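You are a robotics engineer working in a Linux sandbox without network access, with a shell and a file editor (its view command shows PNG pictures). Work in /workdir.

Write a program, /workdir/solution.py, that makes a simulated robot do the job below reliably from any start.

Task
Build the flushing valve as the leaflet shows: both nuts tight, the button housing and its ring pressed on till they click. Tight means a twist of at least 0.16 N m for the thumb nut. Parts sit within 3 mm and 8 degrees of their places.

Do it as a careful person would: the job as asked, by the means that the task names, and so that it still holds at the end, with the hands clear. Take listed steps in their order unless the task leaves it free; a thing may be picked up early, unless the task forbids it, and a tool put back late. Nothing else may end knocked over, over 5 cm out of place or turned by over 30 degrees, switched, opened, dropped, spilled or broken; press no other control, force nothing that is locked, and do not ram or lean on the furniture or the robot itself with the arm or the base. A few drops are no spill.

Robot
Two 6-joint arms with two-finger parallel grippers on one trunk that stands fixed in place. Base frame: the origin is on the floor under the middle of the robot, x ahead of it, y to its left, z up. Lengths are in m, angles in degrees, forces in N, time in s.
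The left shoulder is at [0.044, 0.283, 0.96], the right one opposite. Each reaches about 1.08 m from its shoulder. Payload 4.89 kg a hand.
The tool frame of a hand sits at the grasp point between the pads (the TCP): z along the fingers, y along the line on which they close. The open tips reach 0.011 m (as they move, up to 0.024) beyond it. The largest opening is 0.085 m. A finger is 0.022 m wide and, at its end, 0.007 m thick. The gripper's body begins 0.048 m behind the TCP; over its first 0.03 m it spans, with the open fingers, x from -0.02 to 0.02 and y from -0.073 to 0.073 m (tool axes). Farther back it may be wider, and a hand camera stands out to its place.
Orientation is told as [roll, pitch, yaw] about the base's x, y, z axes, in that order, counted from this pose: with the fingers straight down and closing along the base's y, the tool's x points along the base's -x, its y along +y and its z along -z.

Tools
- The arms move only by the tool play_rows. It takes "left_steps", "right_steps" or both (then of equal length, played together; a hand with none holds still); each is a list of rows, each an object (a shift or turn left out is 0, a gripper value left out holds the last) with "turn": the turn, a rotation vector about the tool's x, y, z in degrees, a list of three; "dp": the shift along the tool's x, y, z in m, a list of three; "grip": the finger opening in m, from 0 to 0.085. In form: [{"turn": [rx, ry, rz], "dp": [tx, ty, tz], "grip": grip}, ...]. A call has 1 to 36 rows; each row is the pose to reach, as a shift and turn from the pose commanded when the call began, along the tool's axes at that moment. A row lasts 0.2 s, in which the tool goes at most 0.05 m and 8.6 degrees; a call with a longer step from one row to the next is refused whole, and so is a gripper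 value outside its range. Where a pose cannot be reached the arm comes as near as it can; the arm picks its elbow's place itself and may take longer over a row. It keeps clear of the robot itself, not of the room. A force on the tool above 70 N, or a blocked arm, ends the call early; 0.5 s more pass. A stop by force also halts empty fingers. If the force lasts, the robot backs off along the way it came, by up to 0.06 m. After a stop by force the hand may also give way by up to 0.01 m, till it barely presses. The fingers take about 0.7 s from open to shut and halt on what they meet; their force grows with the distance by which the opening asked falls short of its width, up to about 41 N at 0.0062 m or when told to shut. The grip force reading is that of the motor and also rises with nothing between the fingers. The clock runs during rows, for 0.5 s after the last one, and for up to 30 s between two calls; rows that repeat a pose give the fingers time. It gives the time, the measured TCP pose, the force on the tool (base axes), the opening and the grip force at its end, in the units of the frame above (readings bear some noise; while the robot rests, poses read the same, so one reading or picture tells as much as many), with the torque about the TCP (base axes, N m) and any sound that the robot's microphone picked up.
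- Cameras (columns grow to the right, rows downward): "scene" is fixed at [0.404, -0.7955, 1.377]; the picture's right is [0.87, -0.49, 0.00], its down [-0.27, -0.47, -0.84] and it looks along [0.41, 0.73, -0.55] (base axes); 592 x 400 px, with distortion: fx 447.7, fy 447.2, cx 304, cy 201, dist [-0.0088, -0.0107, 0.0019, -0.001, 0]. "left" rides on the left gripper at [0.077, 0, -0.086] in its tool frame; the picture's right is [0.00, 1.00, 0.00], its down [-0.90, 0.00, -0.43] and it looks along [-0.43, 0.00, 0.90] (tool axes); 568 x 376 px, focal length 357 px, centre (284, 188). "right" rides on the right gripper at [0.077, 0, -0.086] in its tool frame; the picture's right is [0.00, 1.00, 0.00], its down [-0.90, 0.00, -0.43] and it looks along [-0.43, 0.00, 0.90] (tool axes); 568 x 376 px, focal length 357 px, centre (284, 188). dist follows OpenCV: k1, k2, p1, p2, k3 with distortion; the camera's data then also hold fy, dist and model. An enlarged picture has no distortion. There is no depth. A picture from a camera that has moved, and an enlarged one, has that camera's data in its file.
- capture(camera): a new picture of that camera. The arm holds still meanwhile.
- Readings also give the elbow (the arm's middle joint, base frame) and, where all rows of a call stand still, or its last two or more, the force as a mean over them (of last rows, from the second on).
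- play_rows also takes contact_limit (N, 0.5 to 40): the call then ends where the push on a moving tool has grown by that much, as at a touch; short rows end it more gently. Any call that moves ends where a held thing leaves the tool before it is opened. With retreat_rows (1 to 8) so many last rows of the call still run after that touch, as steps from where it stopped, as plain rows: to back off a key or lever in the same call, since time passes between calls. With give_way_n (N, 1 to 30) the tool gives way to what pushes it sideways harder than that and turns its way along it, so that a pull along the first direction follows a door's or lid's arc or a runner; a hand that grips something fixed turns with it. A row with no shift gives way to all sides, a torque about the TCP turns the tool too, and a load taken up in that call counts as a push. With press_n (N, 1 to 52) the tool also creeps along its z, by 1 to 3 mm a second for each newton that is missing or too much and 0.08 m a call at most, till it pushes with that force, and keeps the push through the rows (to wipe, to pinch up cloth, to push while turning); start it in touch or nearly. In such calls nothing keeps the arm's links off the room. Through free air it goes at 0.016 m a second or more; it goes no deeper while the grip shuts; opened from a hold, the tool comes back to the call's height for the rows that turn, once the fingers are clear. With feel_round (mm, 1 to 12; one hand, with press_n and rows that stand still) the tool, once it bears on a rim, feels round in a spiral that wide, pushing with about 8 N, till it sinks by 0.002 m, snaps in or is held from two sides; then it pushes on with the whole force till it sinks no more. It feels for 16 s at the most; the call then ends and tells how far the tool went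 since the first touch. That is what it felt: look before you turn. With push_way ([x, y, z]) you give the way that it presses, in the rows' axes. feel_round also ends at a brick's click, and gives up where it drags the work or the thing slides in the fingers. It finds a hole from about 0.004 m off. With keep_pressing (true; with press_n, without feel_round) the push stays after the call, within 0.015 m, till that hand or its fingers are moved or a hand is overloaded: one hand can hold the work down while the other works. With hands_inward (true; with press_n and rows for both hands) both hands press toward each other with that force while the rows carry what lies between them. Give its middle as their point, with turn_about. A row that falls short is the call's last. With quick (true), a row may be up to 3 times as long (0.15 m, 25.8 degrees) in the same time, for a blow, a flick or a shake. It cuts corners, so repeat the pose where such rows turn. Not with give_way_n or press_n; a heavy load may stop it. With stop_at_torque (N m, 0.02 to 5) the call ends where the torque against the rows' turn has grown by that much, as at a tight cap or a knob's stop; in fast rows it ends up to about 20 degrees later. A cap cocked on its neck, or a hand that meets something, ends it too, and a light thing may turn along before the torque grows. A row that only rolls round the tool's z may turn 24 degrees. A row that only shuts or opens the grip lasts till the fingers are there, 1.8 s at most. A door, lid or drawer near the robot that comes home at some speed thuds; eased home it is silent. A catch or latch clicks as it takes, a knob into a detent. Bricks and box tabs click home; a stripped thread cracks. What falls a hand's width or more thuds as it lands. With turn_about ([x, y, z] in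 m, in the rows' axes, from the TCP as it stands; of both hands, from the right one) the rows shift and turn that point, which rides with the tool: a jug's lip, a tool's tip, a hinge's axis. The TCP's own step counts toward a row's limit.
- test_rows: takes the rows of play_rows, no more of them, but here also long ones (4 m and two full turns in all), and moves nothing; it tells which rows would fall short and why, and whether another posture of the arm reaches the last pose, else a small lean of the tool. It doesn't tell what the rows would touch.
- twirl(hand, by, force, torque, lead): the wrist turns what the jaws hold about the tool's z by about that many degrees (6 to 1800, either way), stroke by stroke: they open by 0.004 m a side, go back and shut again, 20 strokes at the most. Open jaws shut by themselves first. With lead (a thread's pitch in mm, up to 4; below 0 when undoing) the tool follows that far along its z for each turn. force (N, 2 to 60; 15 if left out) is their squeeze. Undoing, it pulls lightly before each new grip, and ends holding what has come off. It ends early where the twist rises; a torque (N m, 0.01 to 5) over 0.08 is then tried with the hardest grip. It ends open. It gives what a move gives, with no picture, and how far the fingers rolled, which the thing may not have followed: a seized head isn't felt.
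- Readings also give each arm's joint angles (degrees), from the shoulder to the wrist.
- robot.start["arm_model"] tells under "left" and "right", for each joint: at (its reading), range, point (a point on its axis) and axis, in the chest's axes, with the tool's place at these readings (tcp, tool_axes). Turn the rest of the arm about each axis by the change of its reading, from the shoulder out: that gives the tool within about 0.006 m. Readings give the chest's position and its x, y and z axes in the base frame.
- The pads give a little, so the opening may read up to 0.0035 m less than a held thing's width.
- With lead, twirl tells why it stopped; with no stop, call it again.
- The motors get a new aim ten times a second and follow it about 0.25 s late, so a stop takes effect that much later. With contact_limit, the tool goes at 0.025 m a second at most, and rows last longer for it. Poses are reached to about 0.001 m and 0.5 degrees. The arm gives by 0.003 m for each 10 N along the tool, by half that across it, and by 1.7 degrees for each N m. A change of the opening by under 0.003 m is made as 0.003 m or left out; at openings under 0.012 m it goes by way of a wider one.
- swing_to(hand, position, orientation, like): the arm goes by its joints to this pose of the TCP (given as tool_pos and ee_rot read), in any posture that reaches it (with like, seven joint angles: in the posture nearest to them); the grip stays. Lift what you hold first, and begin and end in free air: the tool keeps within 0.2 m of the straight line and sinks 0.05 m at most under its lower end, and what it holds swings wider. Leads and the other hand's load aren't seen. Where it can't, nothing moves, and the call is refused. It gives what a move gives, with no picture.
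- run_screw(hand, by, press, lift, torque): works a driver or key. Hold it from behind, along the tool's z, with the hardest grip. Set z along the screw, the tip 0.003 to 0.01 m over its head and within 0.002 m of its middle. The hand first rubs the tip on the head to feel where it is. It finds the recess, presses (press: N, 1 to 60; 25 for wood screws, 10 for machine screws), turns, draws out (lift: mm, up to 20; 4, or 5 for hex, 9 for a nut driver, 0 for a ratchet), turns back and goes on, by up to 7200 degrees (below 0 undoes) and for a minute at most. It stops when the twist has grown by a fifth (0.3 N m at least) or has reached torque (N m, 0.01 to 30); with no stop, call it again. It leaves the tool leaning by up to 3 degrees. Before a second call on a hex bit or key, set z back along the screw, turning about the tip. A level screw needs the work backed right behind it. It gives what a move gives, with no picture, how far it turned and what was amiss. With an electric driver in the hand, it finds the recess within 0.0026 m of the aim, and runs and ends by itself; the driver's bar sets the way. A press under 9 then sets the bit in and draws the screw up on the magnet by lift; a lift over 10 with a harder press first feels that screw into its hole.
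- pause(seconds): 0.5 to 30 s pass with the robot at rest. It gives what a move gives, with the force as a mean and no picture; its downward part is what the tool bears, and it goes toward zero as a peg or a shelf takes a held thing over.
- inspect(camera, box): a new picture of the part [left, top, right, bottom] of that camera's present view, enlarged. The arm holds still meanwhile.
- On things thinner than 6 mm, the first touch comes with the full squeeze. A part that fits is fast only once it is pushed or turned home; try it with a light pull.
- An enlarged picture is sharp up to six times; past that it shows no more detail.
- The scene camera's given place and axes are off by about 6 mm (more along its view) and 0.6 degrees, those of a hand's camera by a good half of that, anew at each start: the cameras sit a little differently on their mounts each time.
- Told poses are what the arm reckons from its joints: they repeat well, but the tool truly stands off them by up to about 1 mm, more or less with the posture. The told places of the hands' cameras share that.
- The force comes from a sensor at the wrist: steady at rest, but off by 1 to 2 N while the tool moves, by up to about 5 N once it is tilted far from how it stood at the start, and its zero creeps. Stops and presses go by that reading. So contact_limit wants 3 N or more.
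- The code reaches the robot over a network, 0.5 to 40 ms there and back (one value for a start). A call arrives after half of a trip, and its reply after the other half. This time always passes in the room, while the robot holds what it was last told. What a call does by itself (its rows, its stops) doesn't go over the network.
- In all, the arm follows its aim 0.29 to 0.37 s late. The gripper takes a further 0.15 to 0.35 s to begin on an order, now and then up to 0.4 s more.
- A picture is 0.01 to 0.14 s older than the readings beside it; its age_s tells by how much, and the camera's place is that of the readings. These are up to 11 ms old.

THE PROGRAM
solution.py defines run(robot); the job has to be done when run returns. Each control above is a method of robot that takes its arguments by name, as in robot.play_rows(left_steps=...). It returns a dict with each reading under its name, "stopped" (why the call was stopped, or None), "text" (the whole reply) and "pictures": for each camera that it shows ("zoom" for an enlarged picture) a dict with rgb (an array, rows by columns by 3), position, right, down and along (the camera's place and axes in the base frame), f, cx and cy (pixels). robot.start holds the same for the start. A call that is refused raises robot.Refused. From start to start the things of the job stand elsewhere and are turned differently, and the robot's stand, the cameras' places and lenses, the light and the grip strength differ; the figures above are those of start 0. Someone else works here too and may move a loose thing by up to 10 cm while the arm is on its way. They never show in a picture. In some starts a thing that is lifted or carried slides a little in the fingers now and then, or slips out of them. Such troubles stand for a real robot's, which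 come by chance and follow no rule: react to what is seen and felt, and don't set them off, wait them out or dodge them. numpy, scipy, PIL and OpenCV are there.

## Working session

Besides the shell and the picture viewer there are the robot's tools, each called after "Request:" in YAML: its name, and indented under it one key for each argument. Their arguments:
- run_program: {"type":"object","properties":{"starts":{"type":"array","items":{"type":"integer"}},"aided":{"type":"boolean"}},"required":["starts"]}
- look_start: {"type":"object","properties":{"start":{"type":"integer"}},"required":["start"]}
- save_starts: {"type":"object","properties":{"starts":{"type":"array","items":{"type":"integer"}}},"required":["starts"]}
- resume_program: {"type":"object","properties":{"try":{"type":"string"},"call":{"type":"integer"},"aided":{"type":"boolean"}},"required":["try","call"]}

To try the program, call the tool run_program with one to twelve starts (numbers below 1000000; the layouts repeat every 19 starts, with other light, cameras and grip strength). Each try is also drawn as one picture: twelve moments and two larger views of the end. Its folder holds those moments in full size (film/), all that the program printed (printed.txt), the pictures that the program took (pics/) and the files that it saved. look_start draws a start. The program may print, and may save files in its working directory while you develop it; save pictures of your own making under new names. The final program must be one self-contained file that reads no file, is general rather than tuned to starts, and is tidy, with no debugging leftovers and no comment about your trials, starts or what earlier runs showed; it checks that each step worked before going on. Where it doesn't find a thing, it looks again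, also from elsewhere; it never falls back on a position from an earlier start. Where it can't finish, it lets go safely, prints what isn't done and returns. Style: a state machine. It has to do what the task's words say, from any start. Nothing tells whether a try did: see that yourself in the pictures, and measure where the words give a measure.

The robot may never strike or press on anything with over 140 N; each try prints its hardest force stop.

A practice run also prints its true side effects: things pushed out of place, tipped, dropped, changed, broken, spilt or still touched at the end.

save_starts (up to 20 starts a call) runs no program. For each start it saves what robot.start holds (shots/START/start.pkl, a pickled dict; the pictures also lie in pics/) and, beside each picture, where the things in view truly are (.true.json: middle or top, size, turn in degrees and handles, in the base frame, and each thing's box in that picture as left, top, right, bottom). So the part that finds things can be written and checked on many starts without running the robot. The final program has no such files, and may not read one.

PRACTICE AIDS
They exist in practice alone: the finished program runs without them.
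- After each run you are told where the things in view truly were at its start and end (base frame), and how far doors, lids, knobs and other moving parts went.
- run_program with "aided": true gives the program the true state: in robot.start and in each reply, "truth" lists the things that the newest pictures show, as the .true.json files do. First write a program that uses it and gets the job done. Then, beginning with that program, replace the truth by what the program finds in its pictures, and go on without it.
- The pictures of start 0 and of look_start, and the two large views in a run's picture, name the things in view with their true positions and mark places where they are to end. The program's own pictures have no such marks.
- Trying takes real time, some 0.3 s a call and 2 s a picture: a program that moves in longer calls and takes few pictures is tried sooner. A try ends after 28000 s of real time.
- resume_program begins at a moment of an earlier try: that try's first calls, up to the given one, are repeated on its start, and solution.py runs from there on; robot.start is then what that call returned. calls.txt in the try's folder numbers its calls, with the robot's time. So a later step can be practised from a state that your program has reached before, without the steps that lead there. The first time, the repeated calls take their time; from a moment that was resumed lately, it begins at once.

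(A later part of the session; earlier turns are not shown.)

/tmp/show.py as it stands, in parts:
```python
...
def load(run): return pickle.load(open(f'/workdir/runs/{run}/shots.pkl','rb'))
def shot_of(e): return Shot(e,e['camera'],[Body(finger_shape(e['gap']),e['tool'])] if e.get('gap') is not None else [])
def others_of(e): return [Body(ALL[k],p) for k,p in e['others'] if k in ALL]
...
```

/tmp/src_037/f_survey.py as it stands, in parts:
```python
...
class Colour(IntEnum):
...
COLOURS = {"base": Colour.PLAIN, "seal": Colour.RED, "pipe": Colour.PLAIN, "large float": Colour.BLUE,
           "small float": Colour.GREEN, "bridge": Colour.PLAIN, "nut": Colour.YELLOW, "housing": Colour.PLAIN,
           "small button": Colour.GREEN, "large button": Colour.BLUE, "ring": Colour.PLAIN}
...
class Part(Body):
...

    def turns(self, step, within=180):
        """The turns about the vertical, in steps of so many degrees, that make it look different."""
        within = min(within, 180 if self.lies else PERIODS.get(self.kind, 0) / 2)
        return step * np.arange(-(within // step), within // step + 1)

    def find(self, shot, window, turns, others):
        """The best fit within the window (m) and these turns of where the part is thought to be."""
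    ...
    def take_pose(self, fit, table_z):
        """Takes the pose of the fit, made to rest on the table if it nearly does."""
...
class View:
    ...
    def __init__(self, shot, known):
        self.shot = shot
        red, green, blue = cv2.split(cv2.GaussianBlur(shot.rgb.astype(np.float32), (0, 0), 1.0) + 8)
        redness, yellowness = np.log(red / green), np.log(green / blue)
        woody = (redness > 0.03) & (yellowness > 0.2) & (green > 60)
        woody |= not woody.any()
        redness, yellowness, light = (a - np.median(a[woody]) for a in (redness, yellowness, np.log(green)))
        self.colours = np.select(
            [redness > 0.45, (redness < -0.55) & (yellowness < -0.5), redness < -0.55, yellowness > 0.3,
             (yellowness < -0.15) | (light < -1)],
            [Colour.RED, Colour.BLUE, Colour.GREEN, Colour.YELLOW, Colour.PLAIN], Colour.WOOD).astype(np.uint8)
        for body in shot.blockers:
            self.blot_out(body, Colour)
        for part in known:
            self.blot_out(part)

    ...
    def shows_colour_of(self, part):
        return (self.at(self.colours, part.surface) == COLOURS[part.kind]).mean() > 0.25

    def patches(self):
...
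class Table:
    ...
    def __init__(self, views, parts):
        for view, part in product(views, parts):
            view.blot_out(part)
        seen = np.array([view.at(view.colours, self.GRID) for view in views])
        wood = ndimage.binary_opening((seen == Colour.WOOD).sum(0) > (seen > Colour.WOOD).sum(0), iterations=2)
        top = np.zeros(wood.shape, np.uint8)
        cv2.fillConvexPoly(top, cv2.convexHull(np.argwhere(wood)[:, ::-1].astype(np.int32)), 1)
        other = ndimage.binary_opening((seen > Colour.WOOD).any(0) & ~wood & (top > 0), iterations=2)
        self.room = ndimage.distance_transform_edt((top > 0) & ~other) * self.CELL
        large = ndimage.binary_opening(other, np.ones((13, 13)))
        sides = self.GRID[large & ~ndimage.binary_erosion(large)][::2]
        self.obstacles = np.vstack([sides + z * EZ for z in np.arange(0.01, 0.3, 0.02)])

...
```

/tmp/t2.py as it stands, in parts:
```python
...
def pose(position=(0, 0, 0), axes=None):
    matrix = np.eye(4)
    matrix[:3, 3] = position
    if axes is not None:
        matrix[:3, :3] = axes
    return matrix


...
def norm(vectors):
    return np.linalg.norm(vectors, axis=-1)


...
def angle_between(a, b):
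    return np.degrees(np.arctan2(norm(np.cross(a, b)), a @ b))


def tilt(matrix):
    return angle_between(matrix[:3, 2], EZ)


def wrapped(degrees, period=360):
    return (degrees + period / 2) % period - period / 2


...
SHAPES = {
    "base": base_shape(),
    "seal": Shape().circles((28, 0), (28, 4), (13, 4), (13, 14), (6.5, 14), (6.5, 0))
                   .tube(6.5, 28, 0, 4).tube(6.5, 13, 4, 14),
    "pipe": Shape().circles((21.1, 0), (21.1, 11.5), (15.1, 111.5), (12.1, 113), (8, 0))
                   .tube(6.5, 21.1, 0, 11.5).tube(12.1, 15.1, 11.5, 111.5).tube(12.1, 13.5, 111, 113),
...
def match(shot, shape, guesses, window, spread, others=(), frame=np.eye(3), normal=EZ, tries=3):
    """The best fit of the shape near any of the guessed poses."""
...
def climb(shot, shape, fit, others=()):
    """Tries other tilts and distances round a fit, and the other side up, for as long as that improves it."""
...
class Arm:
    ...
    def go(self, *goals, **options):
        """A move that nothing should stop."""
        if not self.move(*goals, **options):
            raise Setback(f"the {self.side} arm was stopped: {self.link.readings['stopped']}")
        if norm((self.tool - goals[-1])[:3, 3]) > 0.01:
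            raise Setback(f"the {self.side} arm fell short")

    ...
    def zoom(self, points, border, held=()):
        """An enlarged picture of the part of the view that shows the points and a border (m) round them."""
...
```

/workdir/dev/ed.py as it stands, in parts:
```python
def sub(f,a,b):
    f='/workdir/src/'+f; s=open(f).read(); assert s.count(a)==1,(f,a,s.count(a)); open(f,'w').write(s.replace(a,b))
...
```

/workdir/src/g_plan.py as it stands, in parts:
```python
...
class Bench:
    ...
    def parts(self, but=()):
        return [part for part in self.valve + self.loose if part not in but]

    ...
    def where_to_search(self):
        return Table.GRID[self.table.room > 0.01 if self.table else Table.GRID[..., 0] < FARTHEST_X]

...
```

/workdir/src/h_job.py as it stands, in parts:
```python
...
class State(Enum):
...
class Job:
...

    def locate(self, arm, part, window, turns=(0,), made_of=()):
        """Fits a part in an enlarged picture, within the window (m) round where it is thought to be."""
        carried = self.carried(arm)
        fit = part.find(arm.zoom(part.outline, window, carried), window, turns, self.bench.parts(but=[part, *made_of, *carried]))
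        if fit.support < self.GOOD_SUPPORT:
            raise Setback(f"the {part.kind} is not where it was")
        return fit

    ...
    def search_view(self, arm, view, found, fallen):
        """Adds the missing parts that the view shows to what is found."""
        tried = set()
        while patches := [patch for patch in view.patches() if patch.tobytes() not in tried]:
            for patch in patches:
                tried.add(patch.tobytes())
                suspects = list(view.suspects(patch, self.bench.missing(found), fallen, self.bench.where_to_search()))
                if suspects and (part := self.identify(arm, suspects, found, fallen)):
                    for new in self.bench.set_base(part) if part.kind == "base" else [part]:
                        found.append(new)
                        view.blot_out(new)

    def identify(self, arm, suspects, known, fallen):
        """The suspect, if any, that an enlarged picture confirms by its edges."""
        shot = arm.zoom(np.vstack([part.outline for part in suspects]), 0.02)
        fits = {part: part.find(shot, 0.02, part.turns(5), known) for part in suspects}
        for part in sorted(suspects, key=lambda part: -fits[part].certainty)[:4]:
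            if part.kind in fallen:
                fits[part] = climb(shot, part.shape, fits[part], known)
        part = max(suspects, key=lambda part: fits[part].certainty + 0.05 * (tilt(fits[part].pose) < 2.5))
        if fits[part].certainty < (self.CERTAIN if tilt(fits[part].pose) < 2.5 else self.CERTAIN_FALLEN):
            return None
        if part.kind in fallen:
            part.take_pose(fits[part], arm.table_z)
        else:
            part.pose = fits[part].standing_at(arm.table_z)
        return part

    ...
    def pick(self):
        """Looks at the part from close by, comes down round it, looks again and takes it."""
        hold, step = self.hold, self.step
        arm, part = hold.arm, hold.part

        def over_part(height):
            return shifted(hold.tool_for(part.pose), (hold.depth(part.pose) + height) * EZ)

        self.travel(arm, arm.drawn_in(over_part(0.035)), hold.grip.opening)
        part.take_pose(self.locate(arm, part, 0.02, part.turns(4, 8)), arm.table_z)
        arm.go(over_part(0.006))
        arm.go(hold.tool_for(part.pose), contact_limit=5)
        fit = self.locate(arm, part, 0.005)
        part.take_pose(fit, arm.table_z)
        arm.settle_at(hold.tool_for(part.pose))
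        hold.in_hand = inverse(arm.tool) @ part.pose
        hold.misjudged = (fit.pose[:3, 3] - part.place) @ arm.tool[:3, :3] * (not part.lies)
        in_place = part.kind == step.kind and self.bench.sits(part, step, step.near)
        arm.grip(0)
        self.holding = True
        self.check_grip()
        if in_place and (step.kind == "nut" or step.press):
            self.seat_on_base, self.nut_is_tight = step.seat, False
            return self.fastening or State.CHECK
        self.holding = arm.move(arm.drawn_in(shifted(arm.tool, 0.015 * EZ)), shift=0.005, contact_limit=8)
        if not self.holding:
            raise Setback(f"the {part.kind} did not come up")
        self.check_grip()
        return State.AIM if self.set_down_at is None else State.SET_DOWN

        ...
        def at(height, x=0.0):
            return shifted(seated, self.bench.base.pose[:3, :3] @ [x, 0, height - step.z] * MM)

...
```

```bash
cd /workdir && cat > /tmp/e.py <<'P'
from ed import *
sub('f_survey.py','''            [redness > 0.45, (redness < -0.55) & (yellowness < -0.5), redness < -0.55, yellowness > 0.3,
             (yellowness < -0.15) | (light < -1)],
''','''            [redness > 0.45, (redness < -0.55) & (yellowness < -0.5), redness < np.where(yellowness > 0.3, -0.2, -0.55),
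             yellowness > 0.3, (yellowness < -0.15) | (light < -1)],
''')
sub('f_survey.py','''        return (self.at(self.colours, part.surface) == COLOURS[part.kind]).mean() > 0.25
''','''        """Whether the part's own colour shows at its place, and no other bright colour outweighs it."""
        shares = np.bincount(self.at(self.colours, part.surface), minlength=len(Colour)) / len(part.surface)
        return shares[COLOURS[part.kind]] >= max(0.1, *shares[Colour.RED:])
''')
sub('f_survey.py','''        sides = self.GRID[large''','''        self.open_top = (top > 0) & ~large
        sides = self.GRID[large''')
sub('g_plan.py','''Table.GRID[self.table.room > 0.01 if self.table else''','''Table.GRID[self.table.open_top if self.table else''')
sub('h_job.py','''                if suspects and (part := self.identify(arm, suspects, found, fallen)):
''','''                part = suspects and self.identify(arm, suspects, found, fallen)
                if part and view.shows_colour_of(part) and not any(part.is_same_as(other) for other in found):
''')
sub('f_survey.py','''    def turns(self, step, within=180):
''','''    def is_same_as(self, other):
        return self.kind == other.kind and norm(self.middle - other.middle) < 0.022

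    def turns(self, step, within=180):
''')
sub('h_job.py','''        part = max(suspects, key=lambda part: fits[part].certainty + 0.05 * (tilt(fits[part].pose) < 2.5))
''','''        part = max(suspects, key=lambda part: fits[part].certainty + 0.05 * (abs(wrapped(tilt(fits[part].pose), 180)) < 2.5))
''')
sub('h_job.py','''    def locate(self, arm, part, window, turns=(0,), made_of=()):
        """Fits a part in an enlarged picture, within the window (m) round where it is thought to be."""
        carried = self.carried(arm)
        fit = part.find(arm.zoom(part.outline, window, carried), window, turns, self.bench.parts(but=[part, *made_of, *carried]))
''','''    def locate(self, arm, part, window, turns=(0,), made_of=(), any_way_up=False):
        """Fits a part in an enlarged picture, within the window (m) round where it is thought to be."""
        carried = self.carried(arm)
        shot, others = arm.zoom(part.outline, window, carried), self.bench.parts(but=[part, *made_of, *carried])
        fit = part.find(shot, window, turns, others)
        if any_way_up and self.GOOD_SUPPORT <= fit.support < 0.93:
            fit = climb(shot, part.shape, fit, others)
''')
sub('h_job.py','''        part.take_pose(self.locate(arm, part, 0.02, part.turns(4, 8)), arm.table_z)
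        arm.go(over_part(0.006))
''','''        axis = part.pose[:3, 2]
        part.take_pose(self.locate(arm, part, 0.02, part.turns(4, 8), any_way_up=part.kind in self.fallen), arm.table_z)
        if angle_between(axis, part.pose[:3, 2]) > 25:
            return State.PLAN
        arm.go(over_part(0.006))
''')
P
PYTHONPATH=dev python3 /tmp/e.py; grep -n "BoxTable" -A12 dev/truth.py | head -30
cat > /tmp/a.py <<'P'
# close-range: does climb flip the right way, and leave right fits alone?
import glob,os
S=load('039_start36')
e=S[231]; s=shot_of(e); f=match(s,SHAPES['nut'],[e['pose']],0.003,(5,5,3,.4,.4,.1)); g=climb(s,SHAPES['nut'],f); print('flipped nut',f.support,g.support,tilt(g.pose))
from collections import defaultdict
R=defaultdict(list)
for d in sorted(glob.glob('/workdir/runs/039_*')):
    r=os.path.basename(d); S=load(r); L=open(d+'/log.txt').read().split('\n')
    for i,l in enumerate(L):
        if '] PICK ' in l and ' fit' in L[i+1]:
            n=int(L[i+1].split('fit')[1].split()[0]); e=S[n]
            if not 0.5<e['support']<0.93: continue
            s=shot_of(e); sh=SHAPES[e['kind']]; f=match(s,sh,[e['pose']],0.002,e['spread'],others_of(e)); g=climb(s,sh,f,others_of(e))
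            R[e['kind']].append(f"{f.support:.2f}>{g.support:.2f}/{angle_between(f.pose[:3,2],g.pose[:3,2]):.0f}/{(g.pose-f.pose)[2,3]*1000:.0f}" if g is not f else f'{f.support:.2f}')
for k,v in R.items(): print(k,' '.join(v))
P
time dev/run.sh /tmp/a.py
```

```text
13:class BoxTable:
14-    def __init__(s,parts):
15-        P=np.array([p.place for p in parts]); s.lo=P.min(0)[:2]-0.05; s.hi=P.max(0)[:2]+0.05; s.lo=np.minimum(s.lo,(0.64,-0.6)); s.hi=np.maximum(s.hi,(1.08,0.6))
16-        s.obstacles=np.array([(max(1.10,s.hi[0]+0.01),y,TABLE_Z+z) for y in np.arange(-0.25,0.25,0.01) for z in np.arange(0.01,0.3,0.02)])
17-    def spots(s,near,within,margin):
18-        g=np.array([(x,y,TABLE_Z) for x in np.arange(s.lo[0]+margin,s.hi[0]-margin,0.015) for y in np.arange(s.lo[1]+margin,s.hi[1]-margin,0.015)])
19-        d=norm(g-near); return list(g[np.argsort(d)][:int((d<within).sum())])
flipped nut 0.8691588785046729 0.9797297297297297 179.61300618856237
pipe 0.88 0.90 0.91 0.92 0.88 0.91 0.91 0.91 0.91 0.92 0.90 0.87 0.90 0.87 0.89
nut 0.87>0.98/180/22 0.67>0.76/3/6 0.95 0.95
large float 0.85 0.86 0.86 0.85 0.87 0.88 0.87 0.85 0.86 0.84 0.83 0.84 0.91 0.88
small float 0.87 0.91 0.89 0.92 0.88 0.90 0.85 0.91 0.90 0.86 0.88 0.89 0.89 0.88
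bridge 0.90 0.92 0.89 0.90 0.87>0.90/1/-1 0.89
housing 0.87 0.84 0.83 0.83 0.84 0.82 0.87 0.83 0.92 0.83 0.84 0.86
ring 0.93 0.90 0.89 0.89 0.92 0.87 0.90 0.93
small button 0.84>0.95/1/-0 0.92>0.98/179/24
large button 0.88 0.85>1.00/180/-0 0.84>0.99/180/24
real	0m46.046s
user	0m44.356s
sys	0m1.021s
```

```bash
cd /workdir && ls && wc -l src/*.py && ls dev && ls runs | tail -15
```

```text
dev
pics
runs
shots
solution.py
src
start0
   97 src/a_base.py
  207 src/b_shapes.py
  198 src/c_fit.py
   85 src/d_hand.py
  188 src/e_arm.py
  193 src/f_survey.py
  417 src/g_plan.py
  572 src/h_job.py
 1957 total
aided.py
build.sh
carry.sh
core0.py
dims.py
drop.py
dry.sh
e1.py
e2.py
e3.py
e4.py
e5.py
e6.py
e7.py
ed.py
good_033.py
hooks.py
k.sh
l.sh
lib0.py
log.sh
m1.py
m2.py
m3.py
m4.py
meas.py
mont.py
rec.sh
resume.py
run.sh
s0.py
s2.py
show.py
show.sh
showm.py
sum.sh
t1.py
t2.py
t3.py
t4.py
t5.py
t6.py
t7.py
t8.py
t9.py
tip.sh
truth.py
viz.py
wide.py
038_start51
038_start52
038_start53
039_start36
039_start47
039_start53
039_start54
039_start55
039_start56
039_start57
039_start58
039_start59
039_start60
039_start61
039_start62
```

```bash
cd /workdir && cat src/a_base.py src/b_shapes.py
```

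```text
"""Builds the flushing valve of the leaflet with two arms.

A state machine surveys the table, calibrates the hand cameras, draws the base
within reach and then fits the parts one by one. Every part is found and
measured by matching a model of its edges to the hand cameras' pictures: on
the table, in the fingers, and again in its place on the valve.
"""
import time
from collections import Counter
from contextlib import suppress
from dataclasses import dataclass, field
from enum import Enum, IntEnum, auto
from itertools import chain, islice, product, takewhile

import cv2
import numpy as np
from scipy import ndimage
from scipy.optimize import least_squares
from scipy.spatial.transform import Rotation

MM = 1e-3
TABLE_Z = 0.74
EX, EY, EZ = np.eye(3)


# ---------------------------------------------------------------- poses (4 x 4 matrices)

def pose(position=(0, 0, 0), axes=None):
    matrix = np.eye(4)
    matrix[:3, 3] = position
    if axes is not None:
        matrix[:3, :3] = axes
    return matrix


def turn(axis, degrees):
    return Rotation.from_rotvec(np.asarray(axis, float) * degrees, degrees=True).as_matrix()


def turn_vector(axes):
    return Rotation.from_matrix(axes).as_rotvec(degrees=True)


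def inverse(matrix):
    return pose(-matrix[:3, :3].T @ matrix[:3, 3], matrix[:3, :3].T)


def apply(matrix, points):
    return points @ matrix[:3, :3].T + matrix[:3, 3]


def shifted(matrix, offset):
    return pose(matrix[:3, 3] + offset, matrix[:3, :3])


def turned_about(matrix, point, axes):
    return pose(point + axes @ (matrix[:3, 3] - point), axes @ matrix[:3, :3])


def level(matrix, height=None):
    """The upright pose with the same place and yaw, or that place at another height."""
    x, y, z = matrix[:3, 3]
    return pose((x, y, z if height is None else height), turn(EZ, heading(matrix[:3, 0])))


def norm(vectors):
    return np.linalg.norm(vectors, axis=-1)


def unit(vectors):
    return vectors / np.maximum(norm(vectors), 1e-12)[..., None]


def heading(vector):
    return np.degrees(np.arctan2(vector[1], vector[0]))


def direction(degrees):
    return np.array([np.cos(np.radians(degrees)), np.sin(np.radians(degrees)), 0])


def angle_between(a, b):
    return np.degrees(np.arctan2(norm(np.cross(a, b)), a @ b))


def tilt(matrix):
    return angle_between(matrix[:3, 2], EZ)


def wrapped(degrees, period=360):
    return (degrees + period / 2) % period - period / 2


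def swing(a, b):
    """The smallest turn that takes direction a to direction b."""
    return turn(unit(np.cross(a, b)), angle_between(a, b))


# ---------------------------------------------------------------- models of the parts

@dataclass
class Solid:
    """An upright tube cut by planes (normal . point <= offset); lengths in m."""
    at: np.ndarray
    inner: float
    outer: float
    low: float
    high: float
    planes: list
    outline: np.ndarray

    def hides(self, points, eye, slack=0.2 * MM):
        """Which of the points the solid hides from the eye."""
        rays = eye - points
        first, last = np.zeros(len(points)), np.ones(len(points))
        for normal, offset in [(EZ, self.high), (-EZ, -self.low)] + self.planes:
            rate = rays @ normal
            rate = np.where(np.abs(rate) < 1e-9, 1e-9, rate)
            crossing = (offset - slack - points @ normal) / rate
            first = np.where(rate < 0, np.maximum(first, crossing), first)
            last = np.where(rate > 0, np.minimum(last, crossing), last)
        start, run = points[:, :2] - self.at, rays[:, :2]
        closest = -(start * run).sum(1) / np.maximum((run * run).sum(1), 1e-12)

        def radius(share):
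            return norm(start + run * share[:, None])

        return ((first < last) & (radius(np.clip(closest, first, last)) < self.outer - slack)
                & (np.maximum(radius(first), radius(last)) > self.inner + slack))


class Shape:
    """Sharp edges and solids of a part. Built in mm, z up, the origin under its middle."""
    SPACING = 1.5

    def __init__(self, same_upside_down=False):
        self.points, self.tangents = np.zeros((0, 3)), np.zeros((0, 3))
        self.walls, self.solids, self.same_upside_down = [], [], same_upside_down

    def _add(self, points, tangents):
        self.points = np.vstack([self.points, points * MM])
        self.tangents = np.vstack([self.tangents, tangents])
        return self

    def circles(self, *rims, at=(0, 0), arc=(0, 360)):
        for radius, z in rims:
            count = max(16, int(np.radians(arc[1] - arc[0]) * radius / self.SPACING))
            a = np.radians(np.interp(np.arange(count) + 0.5, (0, count), arc))
            self._add(np.stack([at[0] + radius * np.cos(a), at[1] + radius * np.sin(a), z + 0 * a], 1),
                      np.stack([-np.sin(a), np.cos(a), 0 * a], 1))
        return self

    def lines(self, *corners):
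        for a, b in zip(np.array(corners, float), np.array(corners[1:], float)):
            count = max(2, int(norm(b - a) / self.SPACING))
            share = (np.arange(count)[:, None] + 0.5) / count
            self._add(a + (b - a) * share, np.tile(unit(b - a), (count, 1)))
        return self

    def tube(self, inner, outer, low, high, at=(0, 0), planes=(), round_wall=True):
        at, planes = np.array(at) * MM, [(normal, offset * MM) for normal, offset in planes]
        a = np.linspace(0, 2 * np.pi, 24, endpoint=False)
        outline = np.stack([at[0] + outer * MM * np.cos(a), at[1] + outer * MM * np.sin(a), 0 * a], 1)
        for normal, offset in planes:
            outline -= np.maximum(outline @ normal - offset, 0)[:, None] * normal
        outline = np.vstack([outline + EZ * low * MM, outline + EZ * high * MM])
        solid = Solid(at, inner * MM if inner else -1.0, outer * MM, low * MM, high * MM, planes, outline)
        self.solids.append(solid)
        if round_wall and high - low > 3:
            self.walls.append(solid)
        return self

    def box(self, xs, ys, zs, hole=0):
        planes = [(-EX, -xs[0]), (EX, xs[1]), (-EY, -ys[0]), (EY, ys[1])]
        return self.tube(hole, 2 * np.hypot(max(np.abs(xs)), max(np.abs(ys))), *zs, planes=planes, round_wall=False)

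    def slab(self, half_x, half_y, height, hole=0):
        corners = [(half_x, half_y), (-half_x, half_y), (-half_x, -half_y), (half_x, -half_y)]
        for z in (0, height):
            self.lines(*[(x, y, z) for x, y in corners + corners[:1]])
        for x, y in corners:
            self.lines((x, y, 0), (x, y, height))
        return self.box((-half_x, half_x), (-half_y, half_y), (0, height), hole)

    def squashed(self, axis, share):
        """The shape as it looks when squeezed to this share of its width along the axis."""
        shape, squeeze = Shape(), np.eye(3) - (1 - share) * np.outer(axis, axis)
        shape.points, shape.tangents, shape.solids = self.points @ squeeze, unit(self.tangents @ squeeze), self.solids
        return shape

    @property
    def outline(self):
        return np.vstack([solid.outline for solid in self.solids])

    def edges_from(self, eye):
        """Points and tangents of the sharp edges, and of the round walls' flanks as the eye sees them."""
        points, tangents = [self.points], [self.tangents]
        for wall in self.walls:
            to_eye = eye[:2] - wall.at
            if norm(to_eye) < 1.3 * wall.outer:
                continue
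            z = np.arange(wall.low + MM, wall.high - 0.5 * MM, self.SPACING * MM)
            for side in (1, -1):
                angle = heading(to_eye) + side * np.degrees(np.arccos(wall.outer / norm(to_eye)))
                foot = np.append(wall.at, 0) + wall.outer * direction(angle)
                if all(foot @ normal <= offset for normal, offset in wall.planes):
                    points.append(foot + z[:, None] * EZ)
                    tangents.append(np.tile(EZ, (len(z), 1)))
        return np.vstack(points), np.vstack(tangents)


POST_X = 45 * MM
PIN_TOP, POST_TOP, STUD_TOP = 82 * MM, 135 * MM, 159 * MM


def base_shape():
    pin, post, stud = PIN_TOP / MM, POST_TOP / MM, STUD_TOP / MM
    shape = Shape().slab(68, 58, 6)
    shape.circles((55, 6), (55, 18), (30, 18), (30, 28.4), (6, pin - 2), (4, pin))
    shape.tube(0, 55, 6, 18).tube(0, 30, 18, 28.4).tube(0, 6, 28.4, pin - 2).tube(0, 4, pin - 2.5, pin)
    for at in ((POST_X / MM, 0), (-POST_X / MM, 0)):
        shape.circles((7, post), (4, stud - 2), (3, stud), at=at)
        shape.tube(0, 7, 18, post, at).tube(0, 4, post, stud - 2, at).tube(0, 3, stud - 2.5, stud, at)
    return shape


def float_shape(radius, height):
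    shape = Shape(same_upside_down=True)
    shape.circles((15.6, height - 1.2), (16.8, height), (radius - 1.5, height), (radius, height - 1.5),
                  (15.6, 1.2), (16.8, 0), (radius - 1.5, 0), (radius, 1.5))
    return shape.tube(15.6, radius, 1.5, height - 1.5).tube(16.8, radius - 1.5, 0, height, round_wall=False)


def button_shape(flat, side, dot_x, dot_radius):
    """A piece of a 40 mm cylinder on the given side (+1 or -1) of its flat face at x = flat."""
    radius, height, middle = 19.9, 23.8, 0 if side > 0 else 180
    half_arc, half_chord = np.degrees(np.arccos(side * flat / radius)), np.sqrt(radius ** 2 - flat ** 2)
    shape = Shape().circles((radius, 0), (radius, height), arc=(middle - half_arc, middle + half_arc))
    shape.circles((dot_radius, height + 0.6), at=(dot_x, 0))
    shape.lines(*[(flat, y * half_chord, z * height) for y, z in ((1, 0), (1, 1), (-1, 1), (-1, 0), (1, 0))])
    return shape.tube(0, radius, 0, height, planes=[(-side * EX, -side * flat)])


SHAPES = {
    "base": base_shape(),
    "seal": Shape().circles((28, 0), (28, 4), (13, 4), (13, 14), (6.5, 14), (6.5, 0))
                   .tube(6.5, 28, 0, 4).tube(6.5, 13, 4, 14),
    "pipe": Shape().circles((21.1, 0), (21.1, 11.5), (15.1, 111.5), (12.1, 113), (8, 0))
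                   .tube(6.5, 21.1, 0, 11.5).tube(12.1, 15.1, 11.5, 111.5).tube(12.1, 13.5, 111, 113),
    "large float": float_shape(27, 34),
    "small float": float_shape(23, 20),
    "bridge": Shape(same_upside_down=True).slab(58, 24, 10, hole=16).circles((16, 0), (16, 10))
                                          .circles((4.7, 10), at=(45, 0)).circles((4.7, 10), at=(-45, 0)),
    "nut": Shape().circles((8, 0), (12.3, 4.8), (12.3, 17), (4.2, 17), (4.2, 0))
                  .tube(4.2, 8, 0, 4.8).tube(4.2, 12.3, 4.8, 17),
    "housing": Shape().circles((21, 0), (16.3, 0), (24.5, 20), (24.5, 35.2), (21.4, 36), (20.6, 35.2), (20.6, 26))
                      .tube(15.1, 21, 0, 20).tube(0, 24.5, 20, 26).tube(20.6, 24.5, 26, 35.2)
                      .tube(21.4, 23.7, 34.7, 36),
    "small button": button_shape(4.5, 1, 12.2, 3),
    "large button": button_shape(3.5, -1, -8.3, 6),
    "ring": Shape().circles((28, 0), (25.6, 0), (28, 12), (25, 15), (21, 15), (21, 11))
                   .tube(24.7, 28, 0, 12).tube(21, 25, 11, 15, round_wall=False),
}


def rod_shape(radius, tip_radius, top, length):
    top /= MM
    shape = Shape().circles((radius, top - 2), (tip_radius, top))
    return shape.tube(0, radius, top - length, top - 2).tube(0, tip_radius, top - 2.5, top)


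RODS = {"pin": rod_shape(6, 4, PIN_TOP, 25), "stud": rod_shape(4, 3, STUD_TOP, 13)}


@dataclass(eq=False)
class Body:
    """A shape at a pose."""
    shape: Shape
    pose: np.ndarray

    @property
    def outline(self):
        return apply(self.pose, self.shape.outline)

    def hides(self, points, eye):
        to_own = inverse(self.pose)
        points, eye = apply(to_own, points), apply(to_own, eye)
        return np.any([solid.hides(points, eye) for solid in self.shape.solids], axis=0)


class Assembly:
    """Bodies that move as one, as a shape in the frame of the first; only the marks among them lend it their edges."""

    def __init__(self, bodies, marks):
        back = inverse(bodies[0].pose)
        self.solids, self.marks = ([Body(body.shape, back @ body.pose) for body in some] for some in (bodies, marks))
        self.outline = np.vstack([mark.outline for mark in self.marks])
        self.points = np.vstack([apply(mark.pose, mark.shape.points) for mark in self.marks])

    def edges_from(self, eye):
        edges = [(mark.pose, *mark.shape.edges_from(apply(inverse(mark.pose), eye))) for mark in self.marks]
        return (np.vstack([apply(where, points) for where, points, _ in edges]),
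                np.vstack([tangents @ where[:3, :3].T for where, _, tangents in edges]))
```

```bash
cd /workdir && cat src/c_fit.py src/d_hand.py
```

```text
# ---------------------------------------------------------------- matching models to pictures

class Shot:
    """A picture, the pose of its camera (axes: right, down, along) and the bodies that may hide things in it."""

    def __init__(self, picture, camera, blockers=()):
        self.rgb, self.f = picture["rgb"], picture["f"]
        self.centre = np.array([picture["cx"], picture["cy"]]) - 0.5
        self.size = np.array(self.rgb.shape[1::-1])
        self.camera, self.eye, self.blockers = camera, camera[:3, 3], list(blockers)
        self.tone = cv2.GaussianBlur(np.sqrt(self.rgb.astype(np.float32) * 255), (0, 0), 1.0)
        self._slopes = {}

    def project(self, points):
        own = (points - self.eye) @ self.camera[:3, :3]
        return self.f * own[..., :2] / np.maximum(own[..., 2:], 1e-3) + self.centre

    def on_plane(self, pixels, height):
        """Where the rays through the pixels meet the level plane at this height."""
        flat = (np.asarray(pixels, float) - self.centre) / self.f
        rays = np.concatenate([flat, np.ones_like(flat[..., :1])], -1) @ self.camera[:3, :3].T
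        return self.eye + rays * (height - self.eye[2]) / np.minimum(rays[..., 2:], -1e-3)

    def scale(self, points):
        """Pixels per metre at the points."""
        return self.f / np.maximum((points - self.eye) @ self.camera[:3, 2], 1e-3)

    def shows(self, pixels, border=0):
        return np.all((pixels >= border) & (pixels <= self.size - 1 - border), axis=-1)

    def visible_edges(self, body, others=()):
        """The body's unhidden edge points, with their pixels and their normals in the picture."""
        points, tangents = body.shape.edges_from(apply(inverse(body.pose), self.eye))
        points, tangents = apply(body.pose, points), tangents @ body.pose[:3, :3].T
        keep = self.shows(self.project(points), 4)
        for blocker in [body, *others, *self.blockers]:
            if keep.any():
                keep[keep] = ~blocker.hides(points[keep], self.eye)
        points, tangents = points[keep], tangents[keep]
        pixels = self.project(points)
        along = self.project(points + tangents * MM) - pixels
        keep = norm(along) > 0.25 * MM * self.scale(points)
        return points[keep], pixels[keep], unit(along[keep])[:, ::-1] * [1, -1]

    def edges_near(self, pixels, normals, reach):
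        """Offset along each normal to the best edge within reach (pixels), and its strength."""
        steps = np.arange(-np.ceil(reach) - 1, np.ceil(reach) + 1.01, 0.5)
        profile = 0
        for aside in (-1.5, 0, 1.5):
            spots = (pixels + aside * normals[:, ::-1] * [1, -1])[:, None] + normals[:, None] * steps[:, None]
            spots = spots.astype(np.float32)
            profile = profile + cv2.remap(self.tone, spots[..., 0], spots[..., 1], cv2.INTER_LINEAR,
                                          borderMode=cv2.BORDER_REPLICATE) / 3
        slope, steps = norm(profile[:, 2:] - profile[:, :-2]), steps[1:-1]
        left, middle, right = slope[:, :-2], slope[:, 1:-1], slope[:, 2:]
        worth = np.sqrt(middle) * np.exp(-(steps[1:-1] / reach) ** 2) * ((middle >= left) & (middle > right))
        best = np.arange(len(pixels)), worth.argmax(1)
        left, middle, right = left[best], middle[best], right[best]
        between = np.clip(0.5 * (left - right) / np.minimum(left - 2 * middle + right, -1e-6), -0.5, 0.5)
        return steps[1:-1][best[1]] + 0.5 * between, middle * (worth[best] > 0)

    def slopes(self, shrink):
        """How clearly an edge of each of 12 directions runs through each pixel of the shrunk picture."""
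        if shrink not in self._slopes:
            small = cv2.resize(self.tone, None, fx=1 / shrink, fy=1 / shrink, interpolation=cv2.INTER_AREA)
            dx, dy = cv2.Sobel(small, cv2.CV_32F, 1, 0) / 8, cv2.Sobel(small, cv2.CV_32F, 0, 1) / 8
            across = np.array([norm(dx * np.cos(a) + dy * np.sin(a)) for a in np.arange(12) * np.pi / 12])
            clear = np.maximum(across - 1.5 * np.roll(across, 6, axis=0), 0)
            self._slopes[shrink] = (clear / (clear + 6)).astype(np.float32)
        return self._slopes[shrink]


@dataclass
class Match:
    """A fitted pose, the share of the model's visible edges that the picture confirms, and the line of sight.
    Its certainty is that share for the edges of the worst direction, lessened if much of the model is out of sight."""
    pose: np.ndarray
    support: float = 0.0
    sight: np.ndarray = None
    certainty: float = 0.0

    def merit(self):
        return self.support + self.certainty

    def standing_at(self, height):
        """The upright pose at a known height on the line of sight; a picture tells distance poorly."""
        return level(shifted(self.pose, self.sight * (height - self.pose[2, 3]) / self.sight[2]))


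EDGE_STRENGTH, FEWEST_EDGES = 2.0, 20
ANY_WAY = (5, 5, 5, 5, 5, 5)


def refine(shot, body, spread, others=(), frame=np.eye(3)):
    """Fits the body's edges to those of the picture.

    spread: how far it may shift (mm) along and turn (degrees) about the axes of the frame."""
    stiffness = 1 / np.concatenate([np.array(spread[:3]) * MM, np.radians(spread[3:])]) ** 2
    current, moved = body.pose, np.zeros(6)
    for reach in np.array([1.2, 0.7, 0.4, 0.3]) * MM:
        pivot = apply(current, body.shape.outline.mean(0))
        points, pixels, normals = shot.visible_edges(Body(body.shape, current), others)
        if len(points) < FEWEST_EDGES:
            return Match(body.pose)
        scale = shot.scale(points)
        offsets, strengths = shot.edges_near(pixels, normals, max(2.0, reach * np.median(scale)))
        depthward = -((pixels - shot.centre) * normals).sum(1) / shot.f
        sideways = np.column_stack([normals, depthward]) @ shot.camera[:3, :3].T
        slopes = np.hstack([sideways @ frame, np.cross(points - pivot, sideways) @ frame])
        misses, weights, step = offsets / scale, np.clip(strengths / EDGE_STRENGTH - 0.7, 0, 1), np.zeros(6)
        for _ in range(6):
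            trust = weights / (1 + ((misses - slopes @ step) / (0.4 * reach)) ** 2) / (0.6 * MM) ** 2
            step = np.linalg.solve(slopes.T * trust @ slopes + np.diag(stiffness),
                                   slopes.T @ (trust * misses) - stiffness * moved)
        moved += step
        current = shifted(turned_about(current, pivot, Rotation.from_rotvec(frame @ step[3:]).as_matrix()),
                          frame @ step[:3])
    confirmed = (strengths > EDGE_STRENGTH) & (np.abs(offsets) < np.maximum(1.0, reach * scale))
    worst_direction = np.linalg.eigvals(np.linalg.solve(normals.T @ normals + np.eye(2), normals.T * confirmed @ normals)).real.min()
    facing = ~body.hides(apply(body.pose, body.shape.points), shot.eye)
    return Match(current, confirmed.mean(), unit(np.average(points, 0, weights + 1e-6) - shot.eye),
                 worst_direction * min(1, len(points) / (0.7 * facing.sum())))


def slide_search(shot, body, window, others=(), normal=EZ):
    """Slides the body's edges over the picture, up to window (m) each way.

    Gives the best few (score, pose), each shifted within the plane with this normal."""
    points, pixels, normals = shot.visible_edges(body, others)
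    if len(points) < FEWEST_EDGES:
        return []
    middle = points.mean(0)
    shrink = max(1, int(round(shot.scale(middle) * MM / 2.2)))
    slopes = shot.slopes(shrink)
    half = int(np.ceil(window * shot.scale(middle) / shrink))
    pick = np.linspace(0, len(points) - 1, min(len(points), 260)).astype(int)
    cells = np.rint((pixels[pick] + 0.5) / shrink - 0.5).astype(int)
    bins = np.rint(np.arctan2(normals[pick, 1], normals[pick, 0]) / np.pi * 12).astype(int) % 12
    scores = np.zeros((2 * half + 1, 2 * half + 1), np.float32)
    height, width = slopes.shape[1:]
    for (u, v), way in zip(cells - half, bins):
        left, top = max(u, 0), max(v, 0)
        patch = slopes[way, top:min(v + 2 * half + 1, height), left:min(u + 2 * half + 1, width)]
        scores[top - v:top - v + patch.shape[0], left - u:left - u + patch.shape[1]] += patch
    peaks = np.argwhere(scores == ndimage.maximum_filter(scores, 5))
    found = []
    for v, u in sorted(peaks, key=lambda peak: -scores[tuple(peak)])[:2]:
        flat = (shot.project(middle) + (np.array([u, v]) - half) * shrink - shot.centre) / shot.f
        ray = shot.camera[:3, :3] @ np.append(flat, 1)
        spot = shot.eye + ray * ((middle - shot.eye) @ normal) / (ray @ normal)
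        found.append((scores[v, u] / len(pick), shifted(body.pose, spot - middle)))
    return found


def match(shot, shape, guesses, window, spread, others=(), frame=np.eye(3), normal=EZ, tries=3):
    """The best fit of the shape near any of the guessed poses."""
    starts = [found for guess in guesses
              for found in slide_search(shot, Body(shape, guess), window, others, normal)]
    starts.sort(key=lambda found: -found[0])
    fits = [refine(shot, Body(shape, start), spread, others, frame) for _, start in starts[:tries]]
    return max(fits, key=Match.merit, default=Match(guesses[0]))


def climb(shot, shape, fit, others=()):
    """Tries other tilts and distances round a fit, and the other side up, for as long as that improves it."""
    top = shape.outline[:, 2].max()
    flips = [turned_about(pose(), z * EZ, turn(EX, 180)) for z in (2 * MM, top / 2, top - 2 * MM)
             if not shape.same_upside_down]
    while fit.certainty > 0.05:
        middle = apply(fit.pose, shape.outline.mean(0))
        guesses = [turned_about(fit.pose, middle, turn(axis, angle)) for axis in np.eye(3) for angle in (-12, -5, 5, 12)]
        guesses += [shifted(fit.pose, distance * MM * fit.sight) for distance in (-16, -8, 0, 8)]
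        better = match(shot, shape, guesses, 0.005, ANY_WAY, others, tries=8)
        if flips:
            better = max(better, match(shot, shape, [fit.pose @ flip for flip in flips], 0.005, ANY_WAY, others), key=Match.merit)
        if better.merit() < fit.merit() + 0.05:
            break
        fit = better
    return fit


def solve_mount(views, mount, target):
    """The camera's pose on the tool that best explains the views of one target, the target's pose,
    and each view's miss (m). A view is the tool's pose and the target's pose in the camera's frame."""
    points = np.array(list(product((-0.05, 0.05), (-0.05, 0.05), (0.0, 0.02))) + [(-POST_X, 0, 0.15), (POST_X, 0, 0.15)])

    def changed(start, change):
        return start @ pose(change[:3] * MM, turn(change[3:], 1))

    def misses(change):
        seen = [apply(in_camera, points) for _, in_camera in views]
        expected = [apply(inverse(tool @ changed(mount, change[:6])) @ changed(target, change[6:]), points) for tool, _ in views]
        return np.array([a[:, :2] - b[:, :2] * a[:, 2:] / b[:, 2:] for a, b in zip(seen, expected)])

    usual = np.array([3, 3, 3, 0.5, 0.5, 0.5, 20, 20, 2, 0.1, 0.1, 5])
    change = least_squares(lambda x: np.append(misses(x) / (0.5 * MM), x / usual), np.zeros(12), loss="soft_l1").x
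    return changed(mount, change[:6]), changed(target, change[6:]), np.sqrt((misses(change) ** 2).mean((1, 2)))

# ---------------------------------------------------------------- the hand and the room it needs

DOWN = np.diag([-1.0, 1.0, -1.0])
OPEN = 0.085
CAMERA_MOUNT = pose((0.077, 0, -0.086), turn(EY, -25.5) @ turn(EZ, 90))


def finger_tip(gap):
    """How far the finger tips reach beyond the TCP; they swing forward as they close."""
    return np.sqrt(0.0575 ** 2 - (gap / 2 - 0.0054) ** 2) - 0.0329


def tool_axes(yaw, lean=(0, 0, 0)):
    """The fingers down, turned by yaw, and then leant by the given turn (degrees, about a level axis)."""
    return turn(lean, 1) @ turn(EZ, yaw) @ DOWN


def yaw_and_lean(axes):
    lean = swing(-EZ, axes[:, 2])
    return heading(lean.T @ axes @ -EX), turn_vector(lean)


def finger_boxes(gap):
    """Both fingers as boxes in the tool's frame: (low, high) for x, y and z."""
    half, tip = gap / 2, finger_tip(gap)
    boxes = np.array([[(-0.011, 0.011), (half, half + 0.0075), (tip - 0.038, tip)],
                      [(-0.0075, 0.0075), (half + 0.007, half + 0.0145), (tip - 0.040, tip - 0.002)],
                      [(-0.018, 0.018), (half - 0.002, half + 0.031), (tip - 0.075, tip - 0.038)]])
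    mirrored = boxes.copy()
    mirrored[:, 1] = -boxes[:, 1, ::-1]
    return np.vstack([boxes, mirrored])


PALM_BOXES = np.array([[(-0.020, 0.020), (-0.068, 0.068), (-0.112, -0.048)],
                       [(-0.038, 0.038), (-0.038, 0.038), (-0.200, -0.112)],
                       [(0.060, 0.100), (-0.020, 0.020), (-0.125, -0.080)],
                       [(0.038, 0.075), (-0.010, 0.010), (-0.145, -0.110)],
                       [(-0.058, -0.030), (-0.018, 0.018), (-0.140, -0.098)]])


def finger_shape(gap):
    shape = Shape()
    for box in finger_boxes(gap):
        shape.box(*(box + [-0.0007, 0.0007]) / MM)
    return shape


def box_corners(boxes):
    return boxes[:, [0, 1, 2], list(product((0, 1), repeat=3))].reshape(-1, 3)


def lowest_finger(tool, gap):
    return apply(tool, box_corners(finger_boxes(gap)))[:, 2].min()


def box_distance(points, boxes):
    """The least distance from the points to the boxes; below zero inside."""
    if not len(points):
        return np.inf
    outside = np.abs(points[:, None] - boxes.mean(2)) - (boxes[:, :, 1] - boxes[:, :, 0]) / 2
    return (norm(np.maximum(outside, 0)) + np.minimum(outside.max(2), 0)).min()


def segment_distance(points, a, b):
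    share = np.clip((points - a) @ (b - a) / ((b - a) @ (b - a)), 0, 1)
    return norm(points - a - share[:, None] * (b - a)).min(initial=np.inf)


def surface_points(shape, spacing=0.005):
    """Points all over the outside of a shape."""
    points = []
    for solid in shape.solids:
        rim = solid.outline[:len(solid.outline) // 2]
        rim = np.vstack([np.linspace(a, b, 1 + int(norm(b - a) / spacing), endpoint=False)
                         for a, b in zip(rim, np.roll(rim, -1, 0))])
        middle, height = rim.mean(0), solid.high - solid.low
        points += [rim + z * EZ for z in np.linspace(0, height, 2 + int(height / spacing))]
        points += [middle + (rim - middle) * share + height * EZ for share in (0.33, 0.67)]
    points = np.vstack(points)
    return points[np.unique(np.rint(points / (0.7 * spacing)), axis=0, return_index=True)[1]]


SURFACES = {kind: surface_points(shape) for kind, shape in SHAPES.items()}
```

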